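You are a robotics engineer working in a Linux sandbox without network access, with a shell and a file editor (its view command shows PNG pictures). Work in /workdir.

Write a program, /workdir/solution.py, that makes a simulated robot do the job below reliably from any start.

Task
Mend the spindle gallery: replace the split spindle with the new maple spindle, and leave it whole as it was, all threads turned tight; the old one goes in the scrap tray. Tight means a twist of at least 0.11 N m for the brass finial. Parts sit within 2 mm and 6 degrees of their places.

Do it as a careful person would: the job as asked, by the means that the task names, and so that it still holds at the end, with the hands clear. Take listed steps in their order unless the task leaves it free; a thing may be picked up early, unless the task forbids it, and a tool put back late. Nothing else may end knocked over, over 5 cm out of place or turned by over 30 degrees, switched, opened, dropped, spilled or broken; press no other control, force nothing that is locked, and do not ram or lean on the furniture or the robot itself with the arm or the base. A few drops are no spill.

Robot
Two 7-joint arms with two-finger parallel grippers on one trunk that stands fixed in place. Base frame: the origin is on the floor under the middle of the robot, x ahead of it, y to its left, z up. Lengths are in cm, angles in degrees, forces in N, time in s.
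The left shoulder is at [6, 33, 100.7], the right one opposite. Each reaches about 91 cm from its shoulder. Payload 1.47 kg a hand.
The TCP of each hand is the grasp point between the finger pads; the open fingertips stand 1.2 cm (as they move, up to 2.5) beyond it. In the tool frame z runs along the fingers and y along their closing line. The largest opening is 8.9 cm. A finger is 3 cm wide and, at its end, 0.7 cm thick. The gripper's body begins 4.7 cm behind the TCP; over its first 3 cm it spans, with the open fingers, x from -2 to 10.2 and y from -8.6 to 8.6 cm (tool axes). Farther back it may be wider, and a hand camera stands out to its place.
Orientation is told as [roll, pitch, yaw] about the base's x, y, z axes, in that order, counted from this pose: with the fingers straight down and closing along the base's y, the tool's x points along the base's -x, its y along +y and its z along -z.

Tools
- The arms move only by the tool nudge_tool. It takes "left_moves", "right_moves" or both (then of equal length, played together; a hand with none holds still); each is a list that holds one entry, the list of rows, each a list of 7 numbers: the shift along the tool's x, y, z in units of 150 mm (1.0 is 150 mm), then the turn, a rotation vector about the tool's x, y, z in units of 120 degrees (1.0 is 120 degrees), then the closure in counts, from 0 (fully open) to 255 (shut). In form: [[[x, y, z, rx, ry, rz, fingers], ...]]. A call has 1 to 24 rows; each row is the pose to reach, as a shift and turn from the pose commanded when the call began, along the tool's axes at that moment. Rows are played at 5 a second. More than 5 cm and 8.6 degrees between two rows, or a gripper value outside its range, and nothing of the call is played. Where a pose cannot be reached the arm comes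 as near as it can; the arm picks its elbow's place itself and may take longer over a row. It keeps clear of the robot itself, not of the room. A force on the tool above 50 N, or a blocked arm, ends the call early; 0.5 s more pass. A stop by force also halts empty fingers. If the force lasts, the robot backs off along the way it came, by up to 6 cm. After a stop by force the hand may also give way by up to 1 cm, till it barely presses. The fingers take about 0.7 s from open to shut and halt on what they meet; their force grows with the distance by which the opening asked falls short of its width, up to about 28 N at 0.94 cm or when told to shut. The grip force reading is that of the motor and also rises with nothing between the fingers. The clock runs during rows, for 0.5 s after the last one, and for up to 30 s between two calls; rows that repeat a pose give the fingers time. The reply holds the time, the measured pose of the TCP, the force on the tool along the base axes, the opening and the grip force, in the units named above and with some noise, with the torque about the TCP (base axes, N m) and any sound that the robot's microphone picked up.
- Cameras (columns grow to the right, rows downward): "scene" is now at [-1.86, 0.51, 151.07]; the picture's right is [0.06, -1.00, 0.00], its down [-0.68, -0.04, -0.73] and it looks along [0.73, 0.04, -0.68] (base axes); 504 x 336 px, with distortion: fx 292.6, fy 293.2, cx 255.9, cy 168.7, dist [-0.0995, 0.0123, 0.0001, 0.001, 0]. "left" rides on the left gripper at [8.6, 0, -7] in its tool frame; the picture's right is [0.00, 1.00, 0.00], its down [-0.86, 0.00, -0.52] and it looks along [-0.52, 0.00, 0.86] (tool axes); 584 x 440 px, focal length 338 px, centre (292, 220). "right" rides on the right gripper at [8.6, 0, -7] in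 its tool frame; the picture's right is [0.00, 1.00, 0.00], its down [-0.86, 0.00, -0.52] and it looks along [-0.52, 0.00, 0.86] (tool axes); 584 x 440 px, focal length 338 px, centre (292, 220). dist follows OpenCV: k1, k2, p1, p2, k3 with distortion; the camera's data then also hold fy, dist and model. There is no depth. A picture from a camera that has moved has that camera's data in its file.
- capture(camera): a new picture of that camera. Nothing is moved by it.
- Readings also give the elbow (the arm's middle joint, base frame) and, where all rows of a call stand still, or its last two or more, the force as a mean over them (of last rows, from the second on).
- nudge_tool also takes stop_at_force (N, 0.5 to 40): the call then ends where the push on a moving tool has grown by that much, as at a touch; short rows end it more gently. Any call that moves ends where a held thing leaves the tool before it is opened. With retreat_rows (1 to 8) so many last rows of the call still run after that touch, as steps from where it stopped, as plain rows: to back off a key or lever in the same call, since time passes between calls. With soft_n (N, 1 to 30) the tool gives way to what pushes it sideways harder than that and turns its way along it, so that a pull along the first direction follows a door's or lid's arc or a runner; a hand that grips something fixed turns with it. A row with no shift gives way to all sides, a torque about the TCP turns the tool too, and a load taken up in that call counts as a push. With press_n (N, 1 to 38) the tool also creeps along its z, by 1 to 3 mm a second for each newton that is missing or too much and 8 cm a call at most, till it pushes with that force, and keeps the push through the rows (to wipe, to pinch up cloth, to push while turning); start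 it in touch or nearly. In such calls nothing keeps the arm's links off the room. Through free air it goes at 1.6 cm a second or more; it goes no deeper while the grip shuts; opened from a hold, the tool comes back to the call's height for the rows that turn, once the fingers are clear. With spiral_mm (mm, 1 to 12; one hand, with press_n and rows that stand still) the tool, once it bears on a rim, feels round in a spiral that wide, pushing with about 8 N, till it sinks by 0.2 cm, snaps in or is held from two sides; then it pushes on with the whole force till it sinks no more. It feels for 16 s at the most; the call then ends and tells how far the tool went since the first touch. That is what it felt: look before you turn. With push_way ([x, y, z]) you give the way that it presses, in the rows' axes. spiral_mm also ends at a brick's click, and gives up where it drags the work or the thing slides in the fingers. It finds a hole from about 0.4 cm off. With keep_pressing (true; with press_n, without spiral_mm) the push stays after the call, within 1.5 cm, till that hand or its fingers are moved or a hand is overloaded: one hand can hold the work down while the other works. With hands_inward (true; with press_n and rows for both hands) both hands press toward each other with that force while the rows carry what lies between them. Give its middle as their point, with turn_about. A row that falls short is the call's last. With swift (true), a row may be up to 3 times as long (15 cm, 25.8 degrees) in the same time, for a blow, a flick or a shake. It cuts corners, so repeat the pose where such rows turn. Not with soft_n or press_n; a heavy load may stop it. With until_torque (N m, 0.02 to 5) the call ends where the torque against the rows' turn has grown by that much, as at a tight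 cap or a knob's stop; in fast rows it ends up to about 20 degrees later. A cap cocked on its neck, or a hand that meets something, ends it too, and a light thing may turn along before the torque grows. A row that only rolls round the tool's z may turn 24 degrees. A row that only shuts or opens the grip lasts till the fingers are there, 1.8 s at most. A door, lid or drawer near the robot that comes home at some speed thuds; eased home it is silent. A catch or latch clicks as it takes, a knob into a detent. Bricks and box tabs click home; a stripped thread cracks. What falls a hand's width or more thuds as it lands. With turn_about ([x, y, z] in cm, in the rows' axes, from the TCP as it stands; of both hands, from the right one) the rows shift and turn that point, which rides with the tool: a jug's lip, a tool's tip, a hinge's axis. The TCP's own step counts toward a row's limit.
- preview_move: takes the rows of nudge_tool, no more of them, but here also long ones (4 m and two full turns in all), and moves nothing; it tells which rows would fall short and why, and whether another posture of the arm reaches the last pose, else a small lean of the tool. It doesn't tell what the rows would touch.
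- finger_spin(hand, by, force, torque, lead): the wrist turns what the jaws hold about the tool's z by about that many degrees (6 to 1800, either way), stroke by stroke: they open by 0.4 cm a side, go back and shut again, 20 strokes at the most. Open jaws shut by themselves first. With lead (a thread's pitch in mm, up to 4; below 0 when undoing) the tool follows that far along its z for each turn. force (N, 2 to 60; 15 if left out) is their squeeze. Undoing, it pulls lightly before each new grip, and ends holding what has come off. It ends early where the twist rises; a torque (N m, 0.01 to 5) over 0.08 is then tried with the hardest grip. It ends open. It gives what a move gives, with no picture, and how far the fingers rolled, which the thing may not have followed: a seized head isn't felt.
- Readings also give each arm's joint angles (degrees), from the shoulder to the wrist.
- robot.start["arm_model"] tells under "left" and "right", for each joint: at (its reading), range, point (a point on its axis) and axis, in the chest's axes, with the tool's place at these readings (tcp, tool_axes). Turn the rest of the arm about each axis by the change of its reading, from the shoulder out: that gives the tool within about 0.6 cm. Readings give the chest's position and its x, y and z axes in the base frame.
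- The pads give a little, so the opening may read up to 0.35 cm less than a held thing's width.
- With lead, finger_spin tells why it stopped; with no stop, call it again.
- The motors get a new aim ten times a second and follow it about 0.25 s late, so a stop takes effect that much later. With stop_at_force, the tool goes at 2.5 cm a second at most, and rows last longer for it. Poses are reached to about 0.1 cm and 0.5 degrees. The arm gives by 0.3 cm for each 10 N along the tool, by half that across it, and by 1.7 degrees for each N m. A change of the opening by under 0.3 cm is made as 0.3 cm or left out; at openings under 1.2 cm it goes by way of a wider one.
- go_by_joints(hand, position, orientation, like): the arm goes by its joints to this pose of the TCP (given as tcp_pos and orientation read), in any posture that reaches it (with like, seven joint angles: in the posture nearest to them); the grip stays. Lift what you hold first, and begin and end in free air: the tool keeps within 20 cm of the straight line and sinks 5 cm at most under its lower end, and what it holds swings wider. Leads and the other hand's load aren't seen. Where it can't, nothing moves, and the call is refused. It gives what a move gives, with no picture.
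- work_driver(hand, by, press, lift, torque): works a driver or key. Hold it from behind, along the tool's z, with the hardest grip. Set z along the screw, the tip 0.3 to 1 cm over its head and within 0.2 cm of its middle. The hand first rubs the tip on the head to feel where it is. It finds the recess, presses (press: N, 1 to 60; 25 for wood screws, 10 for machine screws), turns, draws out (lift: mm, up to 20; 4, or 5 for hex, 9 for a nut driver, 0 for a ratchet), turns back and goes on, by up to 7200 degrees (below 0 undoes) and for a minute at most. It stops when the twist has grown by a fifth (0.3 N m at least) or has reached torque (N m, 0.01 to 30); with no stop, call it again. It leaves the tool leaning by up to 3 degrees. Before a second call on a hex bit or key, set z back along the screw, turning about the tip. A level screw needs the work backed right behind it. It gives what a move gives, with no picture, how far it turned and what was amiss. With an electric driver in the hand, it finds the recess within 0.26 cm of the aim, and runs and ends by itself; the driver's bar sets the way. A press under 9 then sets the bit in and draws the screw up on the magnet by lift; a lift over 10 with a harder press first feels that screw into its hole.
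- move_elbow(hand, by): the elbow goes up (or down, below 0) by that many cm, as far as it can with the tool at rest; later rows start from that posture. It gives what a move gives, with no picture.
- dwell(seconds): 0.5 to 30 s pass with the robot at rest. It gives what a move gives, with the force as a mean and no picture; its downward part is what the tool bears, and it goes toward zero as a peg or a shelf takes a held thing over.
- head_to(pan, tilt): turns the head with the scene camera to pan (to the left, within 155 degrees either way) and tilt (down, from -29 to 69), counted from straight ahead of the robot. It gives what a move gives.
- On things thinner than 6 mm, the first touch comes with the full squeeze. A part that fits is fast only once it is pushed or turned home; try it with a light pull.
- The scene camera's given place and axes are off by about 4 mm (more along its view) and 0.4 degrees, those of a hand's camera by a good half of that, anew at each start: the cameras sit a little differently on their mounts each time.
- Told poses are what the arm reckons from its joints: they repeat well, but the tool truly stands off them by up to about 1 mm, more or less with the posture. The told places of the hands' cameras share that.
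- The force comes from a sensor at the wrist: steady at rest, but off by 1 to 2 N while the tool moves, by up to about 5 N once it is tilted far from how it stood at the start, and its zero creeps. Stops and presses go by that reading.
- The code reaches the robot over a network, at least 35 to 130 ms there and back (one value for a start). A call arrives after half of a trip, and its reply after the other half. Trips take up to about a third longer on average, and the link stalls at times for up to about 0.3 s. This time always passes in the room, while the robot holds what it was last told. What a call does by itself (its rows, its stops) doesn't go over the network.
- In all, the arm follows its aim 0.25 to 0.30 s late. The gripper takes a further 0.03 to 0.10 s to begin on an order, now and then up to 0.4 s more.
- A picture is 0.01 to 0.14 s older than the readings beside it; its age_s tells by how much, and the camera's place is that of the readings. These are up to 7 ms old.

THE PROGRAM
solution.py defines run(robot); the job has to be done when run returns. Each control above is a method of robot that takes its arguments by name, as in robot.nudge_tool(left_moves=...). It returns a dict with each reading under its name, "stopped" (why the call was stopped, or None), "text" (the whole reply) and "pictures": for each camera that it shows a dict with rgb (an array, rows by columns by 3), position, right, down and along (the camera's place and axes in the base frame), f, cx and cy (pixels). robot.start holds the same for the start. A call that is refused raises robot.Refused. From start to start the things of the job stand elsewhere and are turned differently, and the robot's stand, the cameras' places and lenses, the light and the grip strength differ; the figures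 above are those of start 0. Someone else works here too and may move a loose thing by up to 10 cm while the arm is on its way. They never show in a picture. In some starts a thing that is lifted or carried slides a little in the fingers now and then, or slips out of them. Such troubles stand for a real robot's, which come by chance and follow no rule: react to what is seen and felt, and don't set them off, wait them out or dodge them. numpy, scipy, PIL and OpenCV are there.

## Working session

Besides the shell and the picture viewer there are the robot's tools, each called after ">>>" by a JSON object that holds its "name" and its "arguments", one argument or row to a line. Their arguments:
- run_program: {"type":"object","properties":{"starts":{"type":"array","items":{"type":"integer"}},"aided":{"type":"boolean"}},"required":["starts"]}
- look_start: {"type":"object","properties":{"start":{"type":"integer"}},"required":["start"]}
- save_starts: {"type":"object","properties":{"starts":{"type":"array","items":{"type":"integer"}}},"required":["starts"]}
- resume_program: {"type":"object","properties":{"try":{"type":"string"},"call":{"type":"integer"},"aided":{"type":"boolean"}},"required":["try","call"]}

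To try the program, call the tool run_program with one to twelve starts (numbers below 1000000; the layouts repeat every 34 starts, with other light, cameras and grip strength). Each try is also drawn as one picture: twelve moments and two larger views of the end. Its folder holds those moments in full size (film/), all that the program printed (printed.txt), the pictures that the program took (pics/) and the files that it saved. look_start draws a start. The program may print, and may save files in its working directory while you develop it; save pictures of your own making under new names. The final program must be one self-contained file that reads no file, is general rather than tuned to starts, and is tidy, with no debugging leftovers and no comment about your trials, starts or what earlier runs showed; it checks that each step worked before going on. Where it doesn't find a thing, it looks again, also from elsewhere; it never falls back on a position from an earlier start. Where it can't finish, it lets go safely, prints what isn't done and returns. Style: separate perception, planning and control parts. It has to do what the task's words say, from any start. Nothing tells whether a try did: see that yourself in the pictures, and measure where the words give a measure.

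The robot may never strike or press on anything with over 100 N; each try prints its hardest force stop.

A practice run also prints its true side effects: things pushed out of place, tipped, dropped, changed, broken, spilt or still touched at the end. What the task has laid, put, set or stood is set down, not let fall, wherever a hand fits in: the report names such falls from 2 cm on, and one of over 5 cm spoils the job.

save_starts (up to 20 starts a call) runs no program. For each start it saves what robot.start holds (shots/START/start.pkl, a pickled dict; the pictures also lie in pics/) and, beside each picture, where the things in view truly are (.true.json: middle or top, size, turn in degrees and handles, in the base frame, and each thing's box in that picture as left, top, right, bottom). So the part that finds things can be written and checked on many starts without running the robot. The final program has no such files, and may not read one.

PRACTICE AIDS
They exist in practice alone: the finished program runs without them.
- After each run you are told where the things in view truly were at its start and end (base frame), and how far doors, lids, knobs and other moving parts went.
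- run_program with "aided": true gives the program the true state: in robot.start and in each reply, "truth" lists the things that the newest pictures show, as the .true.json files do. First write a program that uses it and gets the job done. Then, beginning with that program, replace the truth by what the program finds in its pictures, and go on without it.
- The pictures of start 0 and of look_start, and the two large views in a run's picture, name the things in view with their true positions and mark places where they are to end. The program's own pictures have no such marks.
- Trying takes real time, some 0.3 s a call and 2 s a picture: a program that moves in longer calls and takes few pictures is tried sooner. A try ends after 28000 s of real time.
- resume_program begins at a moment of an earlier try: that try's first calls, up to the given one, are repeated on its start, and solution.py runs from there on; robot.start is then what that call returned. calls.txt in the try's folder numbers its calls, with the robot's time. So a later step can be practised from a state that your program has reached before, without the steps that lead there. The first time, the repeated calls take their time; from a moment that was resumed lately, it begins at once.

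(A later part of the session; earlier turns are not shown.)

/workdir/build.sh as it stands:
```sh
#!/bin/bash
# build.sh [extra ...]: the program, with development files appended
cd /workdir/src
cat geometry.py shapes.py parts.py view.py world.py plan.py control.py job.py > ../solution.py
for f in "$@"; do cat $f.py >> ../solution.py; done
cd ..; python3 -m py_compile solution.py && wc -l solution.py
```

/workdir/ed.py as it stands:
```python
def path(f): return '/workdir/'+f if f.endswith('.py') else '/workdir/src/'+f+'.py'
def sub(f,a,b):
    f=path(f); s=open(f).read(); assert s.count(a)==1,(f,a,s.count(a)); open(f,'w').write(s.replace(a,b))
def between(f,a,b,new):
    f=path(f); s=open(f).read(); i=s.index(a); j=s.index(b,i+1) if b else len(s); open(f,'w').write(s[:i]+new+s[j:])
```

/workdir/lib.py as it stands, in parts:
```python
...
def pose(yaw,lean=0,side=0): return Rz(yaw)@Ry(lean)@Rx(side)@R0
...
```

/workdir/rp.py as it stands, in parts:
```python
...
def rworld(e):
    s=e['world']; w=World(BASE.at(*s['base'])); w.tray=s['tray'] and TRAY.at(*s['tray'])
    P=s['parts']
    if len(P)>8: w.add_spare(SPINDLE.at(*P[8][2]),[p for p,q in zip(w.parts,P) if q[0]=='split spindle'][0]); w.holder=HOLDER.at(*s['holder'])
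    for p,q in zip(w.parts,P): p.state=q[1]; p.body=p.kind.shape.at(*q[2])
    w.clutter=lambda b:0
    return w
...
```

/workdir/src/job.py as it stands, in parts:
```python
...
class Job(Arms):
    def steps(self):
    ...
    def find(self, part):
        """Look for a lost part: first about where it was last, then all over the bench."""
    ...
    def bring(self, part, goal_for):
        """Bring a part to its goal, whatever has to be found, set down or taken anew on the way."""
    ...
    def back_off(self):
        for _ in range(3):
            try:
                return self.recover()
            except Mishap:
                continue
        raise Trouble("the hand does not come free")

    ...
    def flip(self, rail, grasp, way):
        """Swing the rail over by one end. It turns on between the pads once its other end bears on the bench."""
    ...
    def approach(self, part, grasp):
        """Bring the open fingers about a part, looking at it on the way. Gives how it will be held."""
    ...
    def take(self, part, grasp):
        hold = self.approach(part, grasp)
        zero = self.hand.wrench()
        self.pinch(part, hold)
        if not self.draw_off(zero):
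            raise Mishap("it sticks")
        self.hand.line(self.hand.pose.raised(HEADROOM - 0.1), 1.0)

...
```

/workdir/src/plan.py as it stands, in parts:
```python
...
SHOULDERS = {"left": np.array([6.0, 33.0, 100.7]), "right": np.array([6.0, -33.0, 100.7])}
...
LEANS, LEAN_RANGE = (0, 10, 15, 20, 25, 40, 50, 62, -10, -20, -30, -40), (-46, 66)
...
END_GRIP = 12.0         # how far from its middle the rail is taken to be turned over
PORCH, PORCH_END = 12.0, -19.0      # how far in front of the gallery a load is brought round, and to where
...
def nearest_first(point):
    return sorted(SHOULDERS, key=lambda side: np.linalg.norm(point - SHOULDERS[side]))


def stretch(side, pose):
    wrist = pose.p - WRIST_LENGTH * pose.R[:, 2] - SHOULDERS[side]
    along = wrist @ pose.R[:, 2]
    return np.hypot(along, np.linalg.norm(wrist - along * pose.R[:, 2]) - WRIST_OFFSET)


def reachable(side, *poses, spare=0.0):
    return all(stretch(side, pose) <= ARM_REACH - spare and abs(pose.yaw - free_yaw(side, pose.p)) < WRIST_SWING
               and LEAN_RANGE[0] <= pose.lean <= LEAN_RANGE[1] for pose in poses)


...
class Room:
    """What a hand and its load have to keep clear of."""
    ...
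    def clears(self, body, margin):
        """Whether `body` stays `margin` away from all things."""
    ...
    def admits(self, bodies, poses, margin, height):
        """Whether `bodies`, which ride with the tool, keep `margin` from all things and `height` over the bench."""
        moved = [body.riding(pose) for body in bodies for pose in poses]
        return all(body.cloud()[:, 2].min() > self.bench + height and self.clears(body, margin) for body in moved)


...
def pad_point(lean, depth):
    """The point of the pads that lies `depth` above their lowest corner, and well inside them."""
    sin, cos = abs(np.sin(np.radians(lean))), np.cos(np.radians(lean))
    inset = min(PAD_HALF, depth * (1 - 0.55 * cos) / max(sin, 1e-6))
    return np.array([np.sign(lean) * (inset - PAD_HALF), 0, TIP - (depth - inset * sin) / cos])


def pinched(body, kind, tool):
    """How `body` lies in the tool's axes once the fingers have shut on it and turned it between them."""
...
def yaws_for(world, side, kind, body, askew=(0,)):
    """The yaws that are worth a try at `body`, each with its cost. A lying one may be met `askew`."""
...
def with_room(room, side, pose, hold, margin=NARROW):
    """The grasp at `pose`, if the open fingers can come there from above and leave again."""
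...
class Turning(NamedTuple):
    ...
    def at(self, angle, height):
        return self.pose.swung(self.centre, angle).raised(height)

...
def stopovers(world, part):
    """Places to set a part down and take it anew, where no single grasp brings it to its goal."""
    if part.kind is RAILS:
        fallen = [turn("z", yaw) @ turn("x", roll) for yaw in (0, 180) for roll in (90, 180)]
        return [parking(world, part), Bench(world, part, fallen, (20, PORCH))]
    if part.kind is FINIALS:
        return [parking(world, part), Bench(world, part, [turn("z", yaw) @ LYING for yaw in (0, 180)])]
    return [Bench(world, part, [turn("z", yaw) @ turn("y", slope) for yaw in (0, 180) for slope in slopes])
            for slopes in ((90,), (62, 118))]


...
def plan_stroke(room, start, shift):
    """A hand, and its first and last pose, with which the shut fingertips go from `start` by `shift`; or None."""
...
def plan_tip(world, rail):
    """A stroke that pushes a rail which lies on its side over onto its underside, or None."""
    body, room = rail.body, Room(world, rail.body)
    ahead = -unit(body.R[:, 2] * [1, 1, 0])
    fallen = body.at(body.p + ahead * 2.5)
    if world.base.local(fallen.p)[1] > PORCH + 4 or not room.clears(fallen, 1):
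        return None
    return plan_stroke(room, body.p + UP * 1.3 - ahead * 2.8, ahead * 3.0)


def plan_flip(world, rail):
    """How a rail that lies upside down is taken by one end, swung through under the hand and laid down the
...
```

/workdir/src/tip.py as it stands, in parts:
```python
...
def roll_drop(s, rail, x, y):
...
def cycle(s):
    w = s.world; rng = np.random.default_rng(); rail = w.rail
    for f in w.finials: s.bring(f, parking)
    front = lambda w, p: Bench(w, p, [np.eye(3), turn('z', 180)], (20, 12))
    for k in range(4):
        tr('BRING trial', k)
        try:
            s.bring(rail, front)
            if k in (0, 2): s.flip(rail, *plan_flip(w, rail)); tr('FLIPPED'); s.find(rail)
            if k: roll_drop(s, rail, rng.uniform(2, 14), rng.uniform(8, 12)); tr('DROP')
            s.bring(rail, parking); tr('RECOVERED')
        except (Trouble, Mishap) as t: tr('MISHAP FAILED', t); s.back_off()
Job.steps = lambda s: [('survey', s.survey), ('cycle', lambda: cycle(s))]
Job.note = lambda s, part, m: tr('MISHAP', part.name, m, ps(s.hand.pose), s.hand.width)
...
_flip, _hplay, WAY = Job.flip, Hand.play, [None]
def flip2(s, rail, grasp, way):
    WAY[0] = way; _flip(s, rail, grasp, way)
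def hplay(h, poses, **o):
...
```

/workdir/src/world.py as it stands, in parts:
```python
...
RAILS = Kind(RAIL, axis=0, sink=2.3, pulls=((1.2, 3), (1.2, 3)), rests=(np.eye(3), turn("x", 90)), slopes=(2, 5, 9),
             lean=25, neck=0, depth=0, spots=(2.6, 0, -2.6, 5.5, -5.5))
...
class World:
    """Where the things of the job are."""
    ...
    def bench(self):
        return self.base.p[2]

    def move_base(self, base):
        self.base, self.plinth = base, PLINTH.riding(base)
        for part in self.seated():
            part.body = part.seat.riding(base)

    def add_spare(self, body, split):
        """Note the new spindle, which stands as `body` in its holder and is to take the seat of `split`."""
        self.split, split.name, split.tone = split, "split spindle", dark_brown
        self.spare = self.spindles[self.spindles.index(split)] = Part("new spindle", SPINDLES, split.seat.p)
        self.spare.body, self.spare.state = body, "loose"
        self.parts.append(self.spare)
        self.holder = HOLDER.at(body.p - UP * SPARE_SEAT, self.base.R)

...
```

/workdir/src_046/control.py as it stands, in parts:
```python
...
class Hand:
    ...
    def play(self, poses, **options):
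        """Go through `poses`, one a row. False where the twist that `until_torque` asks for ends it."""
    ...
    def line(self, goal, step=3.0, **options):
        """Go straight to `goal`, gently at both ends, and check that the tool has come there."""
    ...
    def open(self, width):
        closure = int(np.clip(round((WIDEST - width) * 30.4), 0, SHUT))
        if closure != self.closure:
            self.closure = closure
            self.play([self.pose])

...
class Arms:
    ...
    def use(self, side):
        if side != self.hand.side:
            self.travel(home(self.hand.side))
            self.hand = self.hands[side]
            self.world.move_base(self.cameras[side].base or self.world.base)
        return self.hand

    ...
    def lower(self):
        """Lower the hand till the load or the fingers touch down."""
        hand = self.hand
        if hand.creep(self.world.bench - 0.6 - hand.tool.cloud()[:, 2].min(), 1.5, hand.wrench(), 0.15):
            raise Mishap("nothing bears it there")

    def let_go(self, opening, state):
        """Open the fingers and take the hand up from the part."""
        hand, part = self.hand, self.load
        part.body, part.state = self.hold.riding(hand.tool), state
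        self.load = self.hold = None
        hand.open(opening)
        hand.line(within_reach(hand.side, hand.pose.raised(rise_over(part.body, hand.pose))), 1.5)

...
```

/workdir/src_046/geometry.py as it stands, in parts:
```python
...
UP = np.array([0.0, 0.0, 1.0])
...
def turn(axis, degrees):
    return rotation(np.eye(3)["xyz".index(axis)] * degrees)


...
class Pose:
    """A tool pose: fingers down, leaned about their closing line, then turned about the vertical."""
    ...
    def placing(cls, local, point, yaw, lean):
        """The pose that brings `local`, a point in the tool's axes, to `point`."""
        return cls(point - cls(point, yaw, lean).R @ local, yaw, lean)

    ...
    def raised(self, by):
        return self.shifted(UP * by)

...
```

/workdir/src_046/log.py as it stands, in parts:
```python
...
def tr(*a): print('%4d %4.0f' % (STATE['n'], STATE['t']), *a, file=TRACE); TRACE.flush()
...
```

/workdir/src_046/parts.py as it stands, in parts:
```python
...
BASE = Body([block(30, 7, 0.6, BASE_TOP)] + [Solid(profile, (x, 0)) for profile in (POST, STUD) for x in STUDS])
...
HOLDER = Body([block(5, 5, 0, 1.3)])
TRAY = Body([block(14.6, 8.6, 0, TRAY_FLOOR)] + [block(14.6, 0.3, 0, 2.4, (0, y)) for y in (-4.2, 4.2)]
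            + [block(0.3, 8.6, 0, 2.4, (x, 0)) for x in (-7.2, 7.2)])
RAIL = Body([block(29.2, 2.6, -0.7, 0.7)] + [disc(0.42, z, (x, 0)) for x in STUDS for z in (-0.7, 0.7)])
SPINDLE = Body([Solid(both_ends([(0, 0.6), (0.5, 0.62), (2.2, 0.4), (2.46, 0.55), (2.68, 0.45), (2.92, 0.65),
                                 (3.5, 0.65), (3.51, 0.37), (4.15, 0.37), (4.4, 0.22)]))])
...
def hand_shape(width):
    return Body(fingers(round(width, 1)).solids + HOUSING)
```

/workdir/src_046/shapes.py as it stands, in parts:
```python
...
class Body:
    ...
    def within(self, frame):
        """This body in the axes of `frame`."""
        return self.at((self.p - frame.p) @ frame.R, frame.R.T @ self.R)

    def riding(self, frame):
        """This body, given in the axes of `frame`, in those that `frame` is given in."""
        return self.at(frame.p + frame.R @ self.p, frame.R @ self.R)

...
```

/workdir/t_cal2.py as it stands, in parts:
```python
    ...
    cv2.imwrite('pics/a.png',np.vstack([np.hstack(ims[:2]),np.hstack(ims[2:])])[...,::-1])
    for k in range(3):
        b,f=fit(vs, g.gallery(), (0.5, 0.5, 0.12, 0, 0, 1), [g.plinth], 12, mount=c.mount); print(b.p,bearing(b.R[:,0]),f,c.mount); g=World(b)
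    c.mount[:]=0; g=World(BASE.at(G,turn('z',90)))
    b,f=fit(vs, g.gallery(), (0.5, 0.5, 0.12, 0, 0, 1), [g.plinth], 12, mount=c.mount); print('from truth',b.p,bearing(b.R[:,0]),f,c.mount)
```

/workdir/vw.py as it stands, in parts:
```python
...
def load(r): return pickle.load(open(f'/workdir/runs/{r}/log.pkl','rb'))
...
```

```bash
cd /workdir; awk '$1>=368 && $1<=445' runs/049_start229/trace.txt | cut -c1-170 | grep -v "pic"; echo; awk '$1>=814 && $1<=990' runs/049_start229/trace.txt | cut -c1-170 | grep -v pic; sed -n '835,850p' runs/049_start229/calls.txt | cut -c1-250
```

```text
 368  571   seek rail 14 mark 0.84 [26.89 11.96  0.67] at [53.15 37.82 80.61]
 368  571 TRUE
 368  571 BRING rail parking loose
 368  571 FLIP ('left', '[53.08 25.17 82.98] y90 l-40.0')
 373  601   match rail mark 0.88 moved [-0.02  0.11  0.01] at [53.13 37.93 80.62]
 389  616   draw rail take True [-0.4 -0.8 -0.7 -0.9 -0.7 -1.1 -1.  -0.9 -0.9 -0.8]
 393  622    flip [ 53.08  25.76 109.95] y90 l-20.1 [ 0.  -0.1 -0.7] [-0.09 -0.01 -0.01] 2.6
 394  623    flip [ 53.09  26.53 109.09] y90 l6.4 [ 0.1  0.  -0.6] [-0.06  0.01  0.01] 2.6
 395  625    flip [ 53.09  27.31 108.24] y90 l32.9 [-0.4 -0.2 -0.5] [ 0.05 -0.07  0.07] 2.6
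 396  626    flip [ 53.1   28.08 107.39] y90 l59.4 [-0.2 -0.5 -0.4] [ 0.14 -0.05  0.11] 2.6
 397  628    flip [ 53.12  32.9  106.84] y90 l66.0 [-0.2 -0.4 -0.5] [ 0.14 -0.04  0.12] 2.6
 398  629    flip [ 53.16  38.88 105.49] y90 l66.0 [-0.4 -0.6  2. ] [-0.07  0.01  0.08] 2.6
 399  630    flip [ 53.2   45.74 102.46] y90 l65.0 [-0.2  0.7  3.2] [-0.15 -0.01  0.11] 2.6
 400  632    flip [53.25 54.02 95.68] y90 l42.0 [-0.1  0.   1.8] [-0.11 -0.03  0.11] 2.6
 401  633    flip [53.27 56.44 91.38] y90 l27.6 [0.2 0.5 1.1] [-0.16 -0.02  0.06] 2.6
 402  634    flip [53.27 57.53 86.65] y90 l12.1 [-0.1  0.5  1.1] [-0.15  0.    0.02] 2.6
 403  635    flip [53.27 57.56 84.16] y90 l4.1 [-0.3  0.4  0.4] [-0.14 -0.07  0.07] 2.6
 440  667   let go [53.   28.74 84.36] lost
 442  669 MISHAP rail the arm fell short [53.3  49.36 85.71] y89 l18.0 4.61

 814 1203   seek rail 14 mark 0.85 [32.13 11.83  0.63] at [53.27 43.05 80.58]
 814 1203 TRUE
 814 1203 FLIP ('left', '[53.35 30.41 82.95] y90 l-40.0')
 819 1235   match rail mark 0.88 moved [-0.02  0.14  0.04] at [53.25 43.19 80.62]
 835 1249   draw rail take True [-0.7 -0.8 -0.9 -0.6 -0.9 -0.7 -0.8 -0.8 -0.6 -0.9]
 839 1255    flip [ 53.35  30.99 109.91] y90 l-20.1 [-0.9  0.2 -0.7] [-0.13 -0.13 -0.05] 2.6
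 840 1257    flip [ 53.34  31.77 109.06] y90 l6.4 [-0.7  0.2 -0.6] [-0.08 -0.11  0.03] 2.6
 841 1258    flip [ 53.34  32.54 108.21] y90 l32.9 [-0.7 -0.3 -0.7] [ 0.03 -0.11  0.1 ] 2.6
 842 1260    flip [ 53.33  33.32 107.36] y90 l59.4 [-0.5 -0.3 -0.5] [ 0.11 -0.08  0.15] 2.6
 843 1261    flip [ 53.3   38.13 106.8 ] y90 l66.0 [-0.7 -0.5 -0.2] [ 0.17 -0.08  0.19] 2.6
 844 1263    flip [ 53.26  44.11 105.46] y90 l66.0 [-0.6 -0.8  1.3] [-0.13 -0.1   0.19] 2.6
 845 1264 WRIST left [-175.9, -67.4, 85.8, 78.7, 106.6, 159.7, -139.0]
 845 1264    flip [ 53.22  50.97 102.43] y90 l65.0 [ 0.3  3.9 11.5] [-0.28 -0.23  0.27] 2.6
 846 1265    flip [53.17 59.25 95.64] y90 l42.0 [ 0.   3.9 12.3] [-0.37 -0.15  0.23] 2.6
 847 1266    flip [53.15 61.67 91.35] y90 l27.6 [-0.5  1.1  2.2] [-0.22 -0.09  0.17] 2.6
 848 1268    flip [53.14 62.76 86.62] y90 l12.1 [-0.5  0.6  1.1] [-0.18 -0.04  0.07] 2.6
 849 1269    flip [53.14 62.79 84.12] y90 l4.1 [-0.3  0.1  1.6] [-0.14 -0.11  0.13] 2.6
 917 1326 MISHAP rail nothing bears it there [53.14 62.79 74.1 ] y90 l4.1 2.6
 928 1335   draw rail recover True [-1.2 -1.5 -1.7 -1.5 -1.6 -1.7 -1.6 -1.6 -1.3 -1.6]
 929 1335   hold rail None err [ 0.04 -6.13  6.38] tilt 157/2
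 930 1339 MISHAP rail the arm fell short [53.15 43.73 88.  ] y90 l27.3 2.6
 941 1348   draw rail recover True [ 0.3  0.   0.3  0.2 -0.1  0.   0.1  0.1  0.   0.2]
 942 1348   hold rail None err [-0.   -6.16  6.32] tilt 157/3
 944 1352   hold rail None err [-0.02 -6.16  6.38] tilt 157/3
 945 1356 WRIST left [-147.6, -81.1, 66.5, 99.3, 88.9, 136.7, -154.3]
 946 1356   hold rail None err [-0.06 -6.14  6.33] tilt 157/3
 946 1356 set_down [53.12 30.93 80.64] [53.09 50.66 84.19] y90 l4.1
 949 1365 WRIST left [-140.9, -96.6, 70.2, 109.7, 91.6, 115.3, -159.0]
 950 1365   hold rail None err [-0.07 -7.27  0.05] tilt 179/8
 951 1369 WRIST left [-141.5, -93.9, 67.5, 108.1, 88.3, 116.3, -158.8]
 952 1369   hold rail None err [ 0.04 -7.24  0.05] tilt 180/9
 954 1373   hold rail None err [-0.02 -7.24 -0.  ] tilt 180/9
 956 1379 WRIST left [-140.4, -96.2, 71.2, 109.9, 91.4, 114.2, -158.8]
 979 1398   let go [53.11 30.8  79.1 ] loose
 982 1400 FLIP ('left', '[53.13 18.15 83.02] y90 l-40.0')
 984 1402 WRIST left [-139.6, -94.7, 72.0, 110.0, 90.0, 112.4, -158.5]
 986 1405   match rail mark 0.20 moved [-0.03 -0.16 -0.01] err [-0.02 -7.36 -0.06] tilt 180/0
 986 1405 MISHAP rail the rail is not where it was [53.13 18.15 86.02] y90 l-40.0 4.64
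835 1249.2 s nudge_tool
836 1250.4 s nudge_tool
837 1250.5 s preview_move
838 1254.0 s nudge_tool
839 1255.4 s nudge_tool
840 1256.9 s nudge_tool
841 1258.4 s nudge_tool
842 1259.8 s nudge_tool
843 1261.2 s nudge_tool
844 1262.7 s nudge_tool
845 1263.9 s nudge_tool
846 1264.8 s nudge_tool
847 1266.2 s nudge_tool
848 1267.6 s nudge_tool
849 1268.7 s nudge_tool
850 1269.7 s dwell
```

```bash
cd /workdir; cat > /tmp/e.py <<'E'
from ed import *
between('src/plan.py','def plan_flip(',None,'''def plan_flip(world, rail):
    """How a rail that lies upside down is taken by one end, swung through under the hand and laid down the
    other way round. Gives the grasp, the poses of that way and how the rail is held at its end; or None."""
    body, room, length, plans = rail.body, Room(world, rail.body), RAILS.length + END_GRIP, []
    for side, (first_lean, last_lean) in product(SHOULDERS, ((-40, 66), (62, -46))):
        for _, yaw in yaws_for(world, side, RAILS, body):
            ahead, pivot = turn("z", yaw)[:, 0] * np.sign(last_lean), pad_point(first_lean, 0.52)
            first = Pose.placing(pivot, body.p - ahead * END_GRIP, yaw, first_lean)
            way = [first.raised(length + 1)]
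            for angle in np.radians(np.linspace(0, 87, 16)):
                point = body.p + (1.15 * length * np.sin(angle) - END_GRIP) * ahead + length * np.cos(angle) * UP
                way += way[-1].steps(Pose.placing(pivot, point, yaw, last_lean * min(1, 1.2 * np.cos(angle))), 3, 7)
            laid = body.at(point - ahead * END_GRIP, body.R @ turn("y", 180))
            grasp = reachable(side, *way, spare=SPARE) and with_room(room, side, first, pinched(body, RAILS, first))
            if grasp and room.admits([hand_shape(grasp.opening)], way, 0.5, 0.1) \\
                    and all(room.clears(body.at(body.p + ahead * along), 1) for along in (-7, 7)):
                plans.append((grasp, way, laid.within(way[-1])))
    return min(plans, key=lambda plan: max(stretch(plan[0].side, pose) for pose in plan[1]), default=None)
''')
between('src/job.py','    def flip(','    def approach(','''    def flip(self, rail, grasp, way, hold):
        """Swing the rail over by one end. It turns on between the pads once its other end bears on the bench."""
        hand = self.use(grasp.side)
        self.take(rail, grasp)
        hand.line(way[0], 2.0)
        hand.play(way[:-1])
        self.hold = hold
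        hand.line(way[-1])
        self.lower()
        self.let_go(grasp.opening, "lost")

''')
E
PYTHONPATH=.:$PYTHONPATH python3 /tmp/e.py
cat > t_flip.py <<'E'
from rp import *
import dev; dev.SPARE=0
e=[e for e in load('046_start254') if e['n']==243][0]
for G in [(70,11),(65,-4),(55,11),(65,1),(65,11),(70,16),(60,6),(60,1),(65,6)]:
    w=rworld(e); d=np.r_[np.array(G)-w.base.p[:2],0]
    for p in w.parts: p.body=p.body.at(p.body.p+d)
    w.tray=w.tray.at(w.tray.p+d); w.holder=w.holder.at(w.holder.p+d); w.move_base(w.base.at(w.base.p+d))
    out=[]
    for x in (6,10,14,20,27,32,46):
        w.rail.body=RAIL.at((x,12,0.7),turn('x',180)).riding(w.base); w.rail.state='loose'
        f=plan_flip(w,w.rail); out.append(f and (f[0].side[0],int(f[0].pose.yaw),int(f[0].pose.lean),int(max(stretch(f[0].side,p) for p in f[1]))))
    print(G,out)
for y in (45.7,51,39+0): print(stretch('left',Pose((53.2,y,102.4),90,65)))
print(stretch('left',Pose((58,44,102.4),90,65)))
E
python3 t_flip.py; grep -n "range" start0/*.json | head -2; python3 - <<'E'
import pickle,glob
s=pickle.load(open(glob.glob('/workdir/shots/*/start.pkl')[0],'rb'))
print([j['range'] for j in s['arm_model']['left']['joints']] if 'joints' in s['arm_model']['left'] else s['arm_model']['left'])
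E
```

```text
(70, 11) [None, ('l', 90, 62, 61), ('l', 90, 62, 59), ('l', 270, -40, 59), ('l', 270, 62, 57), ('l', 270, 62, 60), None]
(65, -4) [None, None, None, ('l', 90, 62, 61), ('l', 90, 62, 57), ('l', 90, 62, 54), ('l', 270, 62, 56)]
(55, 11) [None, ('l', 90, 62, 52), ('l', 90, 62, 49), ('l', 270, -40, 48), ('l', 270, 62, 47), ('l', 270, 62, 50), ('l', 270, 62, 61)]
(65, 1) [None, None, ('l', 90, 62, 62), ('l', 90, 62, 58), ('l', 90, 62, 54), ('l', 270, -40, 56), ('l', 270, 62, 59)]
(65, 11) [None, ('l', 90, 62, 58), ('l', 90, 62, 55), ('l', 270, -40, 55), ('l', 270, 62, 54), ('l', 270, 62, 57), None]
(70, 16) [None, ('l', 90, 62, 59), ('l', 270, -40, 58), ('l', 90, -40, 58), ('l', 270, 62, 60), None, None]
(60, 6) [None, ('l', 90, 62, 58), ('l', 90, 62, 55), ('l', 90, 62, 51), ('l', 270, -40, 53), ('l', 270, 62, 50), ('l', 270, 62, 60)]
(60, 1) [None, ('l', 90, 62, 62), ('l', 90, 62, 59), ('l', 90, 62, 55), ('l', 90, 62, 50), ('l', 270, -40, 53), ('l', 270, 62, 56)]
(65, 6) [None, ('l', 90, 62, 61), ('l', 90, 62, 59), ('l', 90, 62, 55), ('l', 270, -40, 56), ('l', 270, 62, 54), ('l', 270, 62, 63)]
54.24656964164162
57.783649314999046
50.198285519202656
56.83742966378631
{'at': [63.06, -23.87, -23.22, 111.01, -9.18, 91.09, -138.69], 'range': [[-175.0, 175.0], [-116.0, 118.0], [-175.0, 175.0], [-3.0, 181.0], [-175.0, 175.0], [-95.0, 178.0], [-175.0, 175.0]], 'point': [[6.0, 33.0, 0.0], [6.0, 33.0, 0.0], [0.63, 43.57, 26.79], [4.47, 40.57, 28.75], [30.84, 18.92, 37.06], [30.84, 18.92, 37.06], [36.54, 13.89, 27.36]], 'axis': [[0.0, 0.0, -1.0], [0.8915, 0.453, 0.0], [0.1833, -0.3607, -0.9145], [0.656, 0.7377, -0.1595], [-0.7492, 0.6621, -0.0193], [0.6622, 0.7493, 0.0], [-0.0001, 0.0002, 1.0]], 'slides': [False, False, False, False, False, False, False], 'tcp': [36.54,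 13.88, 12.38], 'tool_axes': [[-1.0, 0.0028, -0.0001], [0.0028, 1.0, -0.0002], [0.0001, -0.0002, -1.0]]}grep: start0/*.json: No such file or directory
```

```bash
cd /workdir; cat > /tmp/e.py <<'E'
from ed import *
between('src/plan.py','def plan_flip(',None,'''def plan_flip(world, rail):
    """How a rail that lies upside down is taken by one end, swung through under the hand and laid down the
    other way round. Gives the grasp, the poses of that way and how the rail is held at its end; or None."""
    body, room, length = rail.body, Room(world, rail.body), RAILS.length + END_GRIP
    pivot = pad_point(min(LEANS), 0.52)
    if not all(room.clears(body.at(body.point((along, 0, 0))), 1) for along in (-7, 7)):
        return None
    for side in nearest_first(body.p):
        for _, yaw in sorted(yaws_for(world, side, RAILS, body), reverse=True):     # the swing best goes inward
            ahead = turn("z", yaw)[:, 0]
            first = Pose.placing(pivot, body.p - ahead * END_GRIP, yaw, min(LEANS))
            way = [first.raised(length + 1)]
            for angle in np.radians(np.linspace(0, 87, 16)):
                point = body.p + (1.15 * length * np.sin(angle) - END_GRIP) * ahead + length * np.cos(angle) * UP
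                lean = LEAN_RANGE[1] * min(1, 1.2 * np.cos(angle))
                way += way[-1].steps(Pose.placing(pivot, point, yaw, lean), 3, 7)
            grasp = reachable(side, *way) and with_room(room, side, first, pinched(body, RAILS, first))
            if grasp and room.admits([hand_shape(grasp.opening)], way, 0.5, 0.1):
                return grasp, way, body.at(point - ahead * END_GRIP, body.R @ turn("y", 180)).within(way[-1])
    return None
''')
sub('src/plan.py','fallen, (20, PORCH)','fallen, (22, PORCH)')
sub('src/tip.py','def flip2(s, rail, grasp, way):\n    WAY[0] = way; _flip(s, rail, grasp, way)','def flip2(s, rail, grasp, way, hold):\n    _flip(s, rail, grasp, way, hold)')
sub('src/tip.py',"(20, 12))","(22, 12))")
between('src/tip.py',"    for k in range(4):","Job.steps",'''    for k in range(3):
        tr('BRING trial', k)
        try:
            s.bring(rail, front)
            s.flip(rail, *plan_flip(w, rail)); tr('FLIPPED'); s.find(rail)
            if k == 1: s.bring(rail, lambda w, p: stopovers(w, p)[1])
            if k == 2: roll_drop(s, rail, rng.uniform(2, 14), rng.uniform(8, 12)); tr('DROP')
            s.bring(rail, parking); tr('RECOVERED')
        except (Trouble, Mishap) as t: tr('MISHAP FAILED', t); s.back_off()
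''')
E
PYTHONPATH=.:$PYTHONPATH python3 /tmp/e.py; sed -i 's/(6,10,14,20,27,32,46)/(6,10,14,22,27,32,46)/' t_flip.py; python3 t_flip.py | head -9
cat > src/res.py <<'E'

# ---- development only: go on from a logged moment ----
def restore(s):
    L = pickle.load(open('/workdir/runs/046_start254/log.pkl', 'rb')); e = [e for e in L if e['n'] <= 243][-1]; t = e['world']
    w = s.world = World(BASE.at(*t['base'])); w.tray = TRAY.at(*t['tray']); P = t['parts']
    w.add_spare(SPINDLE.at(*P[8][2]), [p for p, q in zip(w.parts, P) if q[0] == 'split spindle'][0]); w.holder = HOLDER.at(*t['holder'])
    for p, q in zip(w.parts, P): p.state = q[1]; p.body = p.kind.shape.at(*q[2])
    w.clutter = lambda b: 0
    for c in ('left', 'right'):
        x = [x for x in L if x['cam'] == c and x['n'] <= 243][-1]
        s.cameras[c].mount[:] = x['mount']; s.cameras[c].cast = x['cast']; s.cameras[c].base = w.base
    s.hand = s.hands[e['cam']]
Job.steps = lambda s: [('restore', lambda: restore(s)), ('rail', lambda: s.bring(s.world.rail, parking))]
E
./build.sh log tip res; sed -n 238,246p runs/046_start254/calls.txt
```

```text
(70, 11) [None, None, ('l', 270, -40, 61), ('l', 270, -40, 60), ('l', 270, -40, 62), ('l', 90, -40, 62), None]
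(65, -4) [None, None, None, ('l', 270, -40, 62), ('l', 270, -40, 59), ('l', 270, -40, 56), ('l', 270, -40, 61)]
(55, 11) [None, ('l', 270, -40, 54), ('l', 270, -40, 51), ('l', 270, -40, 50), ('l', 270, -40, 52), ('l', 270, -40, 56), None]
(65, 1) [None, None, None, ('l', 270, -40, 59), ('l', 270, -40, 56), ('l', 270, -40, 56), ('l', 90, -40, 62)]
(65, 11) [None, ('l', 270, -40, 60), ('l', 270, -40, 58), ('l', 270, -40, 56), ('l', 270, -40, 59), ('l', 270, -40, 62), None]
(70, 16) [None, ('l', 270, -40, 60), ('l', 270, -40, 58), ('l', 270, -40, 62), ('l', 90, -40, 62), None, None]
(60, 6) [None, ('l', 270, -40, 61), ('l', 270, -40, 58), ('l', 270, -40, 52), ('l', 270, -40, 53), ('l', 270, -40, 55), ('l', 90, -40, 62)]
(60, 1) [None, None, ('l', 270, -40, 62), ('l', 270, -40, 56), ('l', 270, -40, 52), ('l', 270, -40, 53), ('l', 270, -40, 61)]
(65, 6) [None, None, ('l', 270, -40, 61), ('l', 270, -40, 56), ('l', 270, -40, 56), ('l', 270, -40, 59), None]
2103 solution.py
238 374.9 s nudge_tool
239 375.0 s preview_move
240 376.7 s nudge_tool
241 379.1 s nudge_tool
242 380.6 s nudge_tool
243 380.7 s capture
244 380.8 s preview_move
245 383.0 s nudge_tool
246 383.1 s capture
```

>>> {"name": "resume_program", "arguments": {
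  "try": "046_start254",
  "call": 243,
  "aided": true
}}

```text
start 254: the program ran to its end; ended at 669 s after 174 calls; force stops 0; side effects: none; picture: runs/050_start254/film.png
truly, at the start (base frame, cm): maple spindle middle [60.0, 9.5, 86.1], turned -90.0 degrees; new maple spindle middle [57.0, 24.5, 85.1], turned -90.0 degrees; maple spindle middle [60.0, 1.0, 86.1], turned -90.0 degrees; maple spindle middle [60.0, -3.3, 86.1], turned -90.0 degrees; maple spindle middle [60.0, -7.5, 86.1], turned -90.0 degrees; gallery rail middle [60.0, 1.0, 90.3], turned -90.0 degrees; brass finial middle [60.0, 13.8, 92.7], turned -90.0 degrees; brass finial middle [60.0, -11.8, 92.7], turned -90.0 degrees; split spindle middle [60.0, 5.2, 86.1], turned -90.0 degrees; scrap tray top [57.0, -23.5, 80.4], turned -90.0 degrees; gallery base middle [60.0, 1.0, 86.3], turned -90.0 degrees; scrap tray middle [57.0, -23.5, 81.2], turned -90.0 degrees; lid middle [75.5, -25.5, 99.3], turned -110.0 degrees
truly, at the end (base frame, cm): maple spindle middle [60.1, 9.4, 86.1], turned -90.0 degrees; new maple spindle middle [57.0, 24.5, 85.1], turned -90.0 degrees; maple spindle middle [60.1, 0.9, 86.1], turned -90.0 degrees; maple spindle middle [60.1, -3.4, 86.1], turned -90.0 degrees; maple spindle middle [60.1, -7.6, 86.1], turned -90.0 degrees; gallery rail middle [48.1, 47.1, 80.7], turned -90.0 degrees; brass finial middle [58.1, 34.0, 81.7], turned -104.0 degrees; brass finial middle [48.1, -16.0, 81.7], turned 46.0 degrees; split spindle middle [60.1, 5.1, 86.1], turned -91.0 degrees; scrap tray top [57.0, -23.5, 80.4], turned -90.0 degrees; scrap tray middle [57.0, -23.5, 81.2], turned -90.0 degrees; lid middle [75.5, -25.5, 99.3], turned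 -110.0 degrees; honey dye bottle middle [75.5, -25.5, 89.9], turned -110.0 degrees; dyed maple slat middle [76.0, 55.5, 82.8], turned -90.0 degrees
The gallery is mended, its finials are tight and the split spindle lies in the tray.
```

```bash
cd /workdir; grep -vE "pic|     \[" runs/050_start254/trace.txt | cut -c1-170
```

```text
   0    0 BRING rail parking lost
   7  385   seek rail 14 mark 0.96 [-1.74  9.01  1.28] err [-0.09 -0.17 -0.08] tilt 90/90
   7  385 TRUE (array([-1.6,  8.9,  1.4]), 90, -84.0)
  14  404 TIP [-0.11  0.99 -0.  ] None
  14  404 grasp rail Bench None
  14  404 grasp rail Bench None
  14  404 grasp rail Bench None
  14  404 DRAG rail [-1.74  9.01  1.28] ('right', '[51.88 -1.47 85.04] y150 l0.0', array([-3.46,  2.  ,  0.  ]))
  43  451   seek rail 14 mark 0.90 [ 0.07 12.11  1.87] err [ 0.01 -0.15  0.51] tilt 90/90
  43  451 TRUE (array([ 0.2, 12.1,  1.4]), 90, -84.0)
  51  472 TIP [-0.11  0.99  0.01] ('left', '[45.13  0.53 85.63] y6 l0.0')
  84  523   seek rail 14 mark 0.80 [ 0.01 12.16  1.24] err [-0.03 -0.22 -0.12] tilt 90/90
  84  523 TRUE (array([ 0.2, 12.1,  1.4]), 90, -84.0)
  91  546 TIP [-0.11  0.99 -0.  ] ('left', '[45.08  0.49 85.  ] y6 l0.0')
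 120  590   seek rail 14 mark 0.89 [ 0.24 10.17  0.66] err [-0.04 -0.19 -0.11] tilt 0/0
 120  590 TRUE (array([ 0.4, 10.1,  0.8]), 0, -84.0)
 120  590 grasp rail Bench ('left', '[50.12 -1.43 82.99] y96 l25.0', np.float64(4.6))
 125  618   match rail mark 0.91 moved [-0.04 -0.04  0.  ] err [-0.09 -0.23 -0.1 ] tilt 0/0
 128  621   match rail mark 0.91 moved [0.04 0.02 0.01] err [-0.05 -0.21 -0.1 ] tilt 0/0
 145  637   draw rail take True [-0.5 -0.6 -0.5 -0.7 -0.9 -0.7 -0.8 -0.8 -0.5 -1. ]
 147  638   hold rail [ 0.03 -0.01  0.04] err [-0.02 -0.27 -0.06] tilt 0/0
 147  638 set_down [48.02 46.77 80.64] [48.01 44.38 83.08] y90 l25.4
 152  646   hold rail [-0.01 -0.01 -0.  ] err [-0.01 -0.25 -0.02] tilt 0/0
 168  659   let go [48.12 46.84 80.63] loose
 171  662   match rail mark 0.90 moved [ 0.02 -0.01 -0.  ] err [ 0.04 -0.27 -0.06] tilt 0/0
 174  669 cpu 61
```

```bash
cd /workdir; cat > /tmp/e.py <<'E'
from ed import *
sub('src/plan.py','''    return plan_stroke(room, body.p + UP * 1.3 - ahead * 2.8, ahead * 3.0)''','''    return plan_stroke(room, np.r_[body.p[:2], world.bench + 2.6] - ahead * 2.8, ahead * 3.0)''')
E
PYTHONPATH=.:$PYTHONPATH python3 /tmp/e.py; ./build.sh log tip
```

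```text
2090 solution.py
```

>>> {"name": "run_program", "arguments": {
  "starts": [238,239,240,230],
  "aided": true
}}

```text
start 238: the program ran to its end; ended at 1953 s after 1766 calls; force stops 0; side effects: none; picture: runs/051_start238/film.png
truly, at the start (base frame, cm): maple spindle middle [70.0, 19.5, 86.1], turned -90.0 degrees; new maple spindle middle [67.0, 34.5, 85.1], turned -90.0 degrees; maple spindle middle [70.0, 11.0, 86.1], turned -90.0 degrees; maple spindle middle [70.0, 6.7, 86.1], turned -90.0 degrees; maple spindle middle [70.0, 2.5, 86.1], turned -90.0 degrees; gallery rail middle [70.0, 11.0, 90.3], turned -90.0 degrees; brass finial middle [70.0, 23.8, 92.7], turned -90.0 degrees; brass finial middle [70.0, -1.8, 92.7], turned -90.0 degrees; split spindle middle [70.0, 15.2, 86.1], turned -90.0 degrees; scrap tray top [67.0, -13.5, 80.4], turned -90.0 degrees
truly, at the end (base frame, cm): maple spindle middle [69.9, 19.6, 86.1], turned -90.0 degrees; new maple spindle middle [67.0, 34.5, 85.1], turned -90.0 degrees; maple spindle middle [69.9, 11.1, 86.1], turned -90.0 degrees; maple spindle middle [69.9, 6.8, 86.1], turned -90.0 degrees; maple spindle middle [69.9, 2.6, 86.1], turned -90.0 degrees; gallery rail middle [57.9, 57.2, 80.7], turned -90.0 degrees; brass finial middle [68.0, 44.0, 81.7], turned -104.0 degrees; brass finial middle [57.9, -6.1, 81.7], turned 105.0 degrees; split spindle middle [69.9, 15.3, 86.1], turned -90.0 degrees; scrap tray top [67.0, -13.5, 80.4], turned -90.0 degrees
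The gallery is mended, its finials are tight and the split spindle lies in the tray.

start 239: the program ran to its end; ended at 1121 s after 865 calls; force stops 0; side effects: none; picture: runs/051_start239/film.png
truly, at the start (base frame, cm): maple spindle middle [65.0, 4.5, 86.1], turned -90.0 degrees; new maple spindle middle [62.0, 19.5, 85.1], turned -90.0 degrees; maple spindle middle [65.0, -4.0, 86.1], turned -90.0 degrees; maple spindle middle [65.0, -8.3, 86.1], turned -90.0 degrees; maple spindle middle [65.0, -12.5, 86.1], turned -90.0 degrees; gallery rail middle [65.0, -4.0, 90.3], turned -90.0 degrees; brass finial middle [65.0, 8.8, 92.7], turned -90.0 degrees; brass finial middle [65.0, -16.8, 92.7], turned -90.0 degrees; split spindle middle [65.0, 0.2, 86.1], turned -90.0 degrees; scrap tray top [62.0, -28.5, 80.4], turned -90.0 degrees; gallery base middle [65.0, -4.0, 86.3], turned -90.0 degrees
truly, at the end (base frame, cm): maple spindle middle [64.9, 4.5, 86.1], turned -90.0 degrees; new maple spindle middle [62.0, 19.5, 85.1], turned -90.0 degrees; maple spindle middle [64.9, -4.0, 86.1], turned -90.0 degrees; maple spindle middle [64.9, -8.2, 86.1], turned -90.0 degrees; maple spindle middle [65.0, -12.5, 86.1], turned -90.0 degrees; gallery rail middle [53.1, 13.1, 80.7], turned 90.0 degrees; brass finial middle [62.9, 29.0, 81.7], turned -89.0 degrees; brass finial middle [52.9, -20.9, 81.7], turned 46.0 degrees; split spindle middle [64.9, 0.3, 86.1], turned -90.0 degrees; scrap tray top [62.0, -28.5, 80.4], turned -90.0 degrees; scrap tray middle [62.0, -28.5, 81.2], turned -90.0 degrees; lid middle [80.5, -30.5, 99.3], turned -110.0 degrees; end rail middle [60.5, 78.5, 87.4], turned 90.0 degrees
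The gallery is mended, its finials are tight and the split spindle lies in the tray.

start 240: the program ran to its end; ended at 1647 s after 1523 calls; force stops 0; side effects: none; picture: runs/051_start240/film.png
truly, at the start (base frame, cm): maple spindle middle [55.0, 19.5, 86.1], turned -90.0 degrees; new maple spindle middle [52.0, 34.5, 85.1], turned -90.0 degrees; maple spindle middle [55.0, 11.0, 86.1], turned -90.0 degrees; maple spindle middle [55.0, 6.7, 86.1], turned -90.0 degrees; maple spindle middle [55.0, 2.5, 86.1], turned -90.0 degrees; gallery rail middle [55.0, 11.0, 90.3], turned -90.0 degrees; brass finial middle [55.0, 23.8, 92.7], turned -90.0 degrees; brass finial middle [55.0, -1.8, 92.7], turned -90.0 degrees; split spindle middle [55.0, 15.2, 86.1], turned -90.0 degrees; scrap tray top [52.0, -13.5, 80.4], turned -90.0 degrees; scrap tray middle [52.0, -13.5, 81.2], turned -90.0 degrees; gallery base middle [55.0, 11.0, 86.3], turned -90.0 degrees; lid middle [70.5, -15.5, 99.3], turned -110.0 degrees; honey dye bottle middle [70.5, -15.5, 89.9], turned -110.0 degrees; sanding block middle [68.5, 21.0, 81.5], turned -82.0 degrees
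truly, at the end (base frame, cm): maple spindle middle [55.0, 19.4, 86.1], turned -89.0 degrees; new maple spindle middle [52.0, 34.5, 85.1], turned -90.0 degrees; maple spindle middle [55.0, 10.9, 86.1], turned -90.0 degrees; maple spindle middle [55.0, 6.7, 86.1], turned -90.0 degrees; maple spindle middle [55.1, 2.4, 86.1], turned -90.0 degrees; gallery rail middle [45.4, 23.7, 80.7], turned 95.0 degrees; brass finial middle [52.8, 43.9, 81.7], turned -104.0 degrees; brass finial middle [43.1, -6.1, 81.7], turned -90.0 degrees; split spindle middle [55.0, 15.2, 86.1], turned -90.0 degrees; scrap tray top [52.0, -13.5, 80.4], turned -90.0 degrees; gallery base middle [55.0, 10.9, 86.3], turned -90.0 degrees; sanding block middle [68.5, 21.0, 81.5], turned -82.0 degrees; raw test board middle [68.5, 2.5, 80.7], turned -88.0 degrees; scrap tray middle [52.0, -13.5, 81.2], turned -90.0 degrees; foam brush middle [78.0, 14.2, 80.7], turned 82.0 degrees; lid middle [70.5, -15.5, 99.3], turned -110.0 degrees
Stopped: row 1 steps farther than a row can; nothing moved. Not done: cycle.
The hand could not be taken back: row 1 steps farther than a row can; nothing moved.

start 230: the program ran to its end; ended at 1827 s after 1530 calls; force stops 0; side effects: none; picture: runs/051_start230/film.png
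truly, at the start (base frame, cm): maple spindle middle [70.0, 24.5, 86.1], turned -90.0 degrees; new maple spindle middle [67.0, 39.5, 85.1], turned -90.0 degrees; maple spindle middle [70.0, 16.0, 86.1], turned -90.0 degrees; maple spindle middle [70.0, 11.7, 86.1], turned -90.0 degrees; maple spindle middle [70.0, 7.5, 86.1], turned -90.0 degrees; gallery rail middle [70.0, 16.0, 90.3], turned -90.0 degrees; brass finial middle [70.0, 28.8, 92.7], turned -90.0 degrees; brass finial middle [70.0, 3.2, 92.7], turned -90.0 degrees; split spindle middle [70.0, 20.2, 86.1], turned -90.0 degrees; scrap tray top [67.0, -8.5, 80.4], turned -90.0 degrees; scrap tray middle [67.0, -8.5, 81.2], turned -90.0 degrees
truly, at the end (base frame, cm): maple spindle middle [69.9, 24.6, 86.1], turned -90.0 degrees; new maple spindle middle [67.0, 39.5, 85.1], turned -90.0 degrees; maple spindle middle [69.9, 16.1, 86.1], turned -90.0 degrees; maple spindle middle [69.9, 11.8, 86.1], turned -90.0 degrees; maple spindle middle [69.9, 7.6, 86.1], turned -90.0 degrees; gallery rail middle [57.9, 62.2, 80.7], turned -90.0 degrees; brass finial middle [67.8, 49.1, 81.7], turned -106.0 degrees; brass finial middle [58.0, -1.0, 81.7], turned 72.0 degrees; split spindle middle [69.9, 20.3, 86.1], turned -90.0 degrees; scrap tray top [67.0, -8.5, 80.4], turned -90.0 degrees
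The gallery is mended, its finials are tight and the split spindle lies in the tray.
```

```bash
cd /workdir; for s in 238 239 240 230; do echo == $s; grep -E "trial|FLIP|TIP|TRUE|MISHAP|RECOVERED|DROP|DRAG|SOUND|STOP|PREVIEW" runs/051_start$s/trace.txt | cut -c1-150; done
```

```text
== 238
 270  453 BRING trial 0
 323  508 FLIP ('left', '[57.83 45.83 83.03] y270 l-40.0')
 367  560 FLIPPED
 375  570 TRUE (array([15.1, 12.1,  0.7]), 180, 89.0)
 375  570 FLIP ('left', '[57.88 39.18 83.01] y269 l-40.0')
 425  652 TRUE (array([ 8.6, 12.2,  0.7]), 0, -91.0)
 475  718 RECOVERED
 475  718 BRING trial 1
 526  759 FLIP ('left', '[57.9  45.98 83.03] y270 l-40.0')
 569  811 FLIPPED
 577  821 TRUE (array([15.4, 12. ,  0.7]), 180, 90.0)
 577  821 FLIP ('left', '[57.92 39.55 83.03] y270 l-40.0')
 628  905 TRUE (array([ 8.9, 12. ,  0.7]), 0, -90.0)
1462 1576 MISHAP FAILED the rail could not be brought to its place
1464 1580 BRING trial 2
1517 1625 FLIP ('left', '[57.92 45.98 83.03] y270 l-40.0')
1563 1678 FLIPPED
1571 1688 TRUE (array([15.4, 12. ,  0.7]), 180, 89.0)
1602 1744 DROP
1610 1752 TRUE (array([12.9,  8.6,  0.7]), 180, 90.0)
1610 1752 FLIP None
1658 1816 FLIP ('left', '[58.04 45.99 83.03] y270 l-40.0')
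1714 1881 TRUE (array([15.4, 12. ,  0.7]), 0, -90.0)
1763 1946 RECOVERED
== 239
 210  323 BRING trial 0
 259  377 FLIP ('left', '[52.88 30.59 83.04] y270 l-40.0')
 303  428 FLIPPED
 311  438 TRUE (array([15. , 11.9,  0.7]), 180, 90.0)
 311  438 FLIP None
 359  500 FLIP ('left', '[52.99 30.68 83.05] y270 l-40.0')
 415  567 TRUE (array([15. , 11.8,  0.7]), 0, -90.0)
 466  632 RECOVERED
 466  632 BRING trial 1
 512  669 FLIP ('left', '[53.03 30.75 83.03] y270 l-40.0')
 558  722 FLIPPED
 566  732 TRUE (array([15.1, 11.9,  0.7]), 180, 89.0)
 566  732 FLIP None
 614  793 FLIP ('left', '[53.05 30.68 83.03] y270 l-40.0')
 630  811 STOP stopped in row 1 (left hand): the held thing left the tool; the commanded pose is now the 
 630  811 MISHAP rail stopped in row 1 (left hand): the held thing left the tool [52.94 30.62 84.15] y270 l-40.2 0.0
 641  826 TRUE
 641  826 FLIP ('left', '[53.85 30.87 82.99] y267 l-40.0')
 692  909 TRUE (array([15.2, 12.1,  0.7]), 0, -93.0)
 742  974 RECOVERED
 742  974 BRING trial 2
 764  992 STOP stopped in row 2 (left hand): the held thing left the tool; the commanded pose is now the 
 764  992 MISHAP rail stopped in row 2 (left hand): the held thing left the tool [52.81 39.6  86.84] y90 l25.1 0.0
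 775 1004 TRUE (array([45.5, 12.2,  0.7]), 0, -91.0)
 830 1077 FLIP ('left', '[53.08 30.65 83.05] y270 l-40.0')
 859 1112 STOP stopped in row 24 (left hand): the held thing left the tool; the commanded pose is now the
 859 1112 MISHAP FAILED stopped in row 24 (left hand): the held thing left the tool
== 240
 218  337 BRING trial 0
 267  393 FLIP ('left', '[42.94 45.43 83.  ] y270 l-40.0')
 309  444 FLIPPED
 317  454 TRUE
 317  454 FLIP ('left', '[43.11 38.55 83.06] y270 l-40.0')
 322  482 MISHAP rail the rail is not where it was [43.11 38.55 86.06] y270 l-40.0 4.69
 332  496 TRUE (array([15.9, 17.2,  0.8]), 180, 89.0)
 332  496 FLIP ('left', '[37.87 39.33 83.03] y269 l-40.0')
 382  576 TRUE (array([ 9.2, 17.3,  0.8]), 0, -91.0)
 432  643 RECOVERED
 432  643 BRING trial 1
 479  681 FLIP ('left', '[42.69 45.44 83.  ] y271 l-40.0')
 522  733 FLIPPED
 530  743 TRUE
 530  743 FLIP ('left', '[42.91 38.71 83.  ] y270 l-40.0')
 579  825 TRUE (array([ 8.6, 11.7,  0.8]), 0, -89.0)
1388 1488 MISHAP FAILED the rail could not be brought to its place
1390 1492 BRING trial 2
1435 1531 FLIP ('left', '[42.77 45.46 83.  ] y270 l-40.0')
1477 1582 FLIPPED
1485 1592 TRUE (array([15.3, 11.8,  0.8]), 180, 90.0)
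1519 1646 DROP
1520 1646 TRUE (array([15.3, 11.8,  4.6]), 180, 90.0)
== 230
 281  467 BRING trial 0
 332  524 FLIP ('left', '[57.82 50.85 83.02] y270 l-40.0')
 356  548 STOP stopped in row 1 (left hand): the held thing left the tool; the commanded pose is now the 
 356  548 MISHAP FAILED stopped in row 1 (left hand): the held thing left the tool
 359  551 BRING trial 1
 367  562 TRUE (array([22.2, 11.8,  0.8]), 0, -90.0)
 367  562 FLIP ('left', '[57.79 51.04 83.  ] y270 l-40.0')
 408  634 FLIPPED
 416  643 TRUE (array([15.7, 11.8,  0.8]), 180, 90.0)
 416  643 FLIP ('left', '[57.99 44.47 83.03] y270 l-40.0')
 473  732 TRUE (array([ 9.2, 11.8,  0.8]), 0, -90.0)
 491  772 STOP stopped in row 1 (left hand): the held thing left the tool; the commanded pose is now the 
 491  772 MISHAP rail stopped in row 1 (left hand): the held thing left the tool [57.96 22.81 84.41] y90 l24.9 0.0
 502  785 TRUE (array([ 9.1, 11.9,  0.8]), 0, -90.0)
1058 1250 STOP stopped in row 1 (left hand): the held thing left the tool; the commanded pose is now the 
1058 1250 MISHAP rail stopped in row 1 (left hand): the held thing left the tool [57.8  59.7  87.27] y90 l24.7 0.0
1069 1264 TRUE (array([45.7, 12. ,  0.8]), 0, -90.0)
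1256 1439 MISHAP FAILED the rail could not be brought to its place
1258 1443 BRING trial 2
1305 1483 FLIP ('left', '[57.89 50.74 83.02] y270 l-40.0')
1348 1537 FLIPPED
1356 1547 TRUE (array([15.5, 11.9,  0.8]), 180, 90.0)
1389 1605 DROP
1397 1614 TRUE (array([12.1,  7.4,  0.8]), 180, 91.0)
1397 1614 FLIP None
1397 1614 DRAG rail [12.08  7.47  0.79] ('left', '[63.2  28.73 83.96] y210 l0.0', array([-3.46, -2.  ,  0.  ]))
1424 1667 TRUE (array([10.6,  9.6,  0.8]), 180, 90.0)
1424 1667 FLIP ('left', '[60.07 39.41 83.09] y270 l-40.0')
1476 1751 TRUE (array([4. , 9.6, 0.8]), 0, -90.0)
1527 1820 RECOVERED
```

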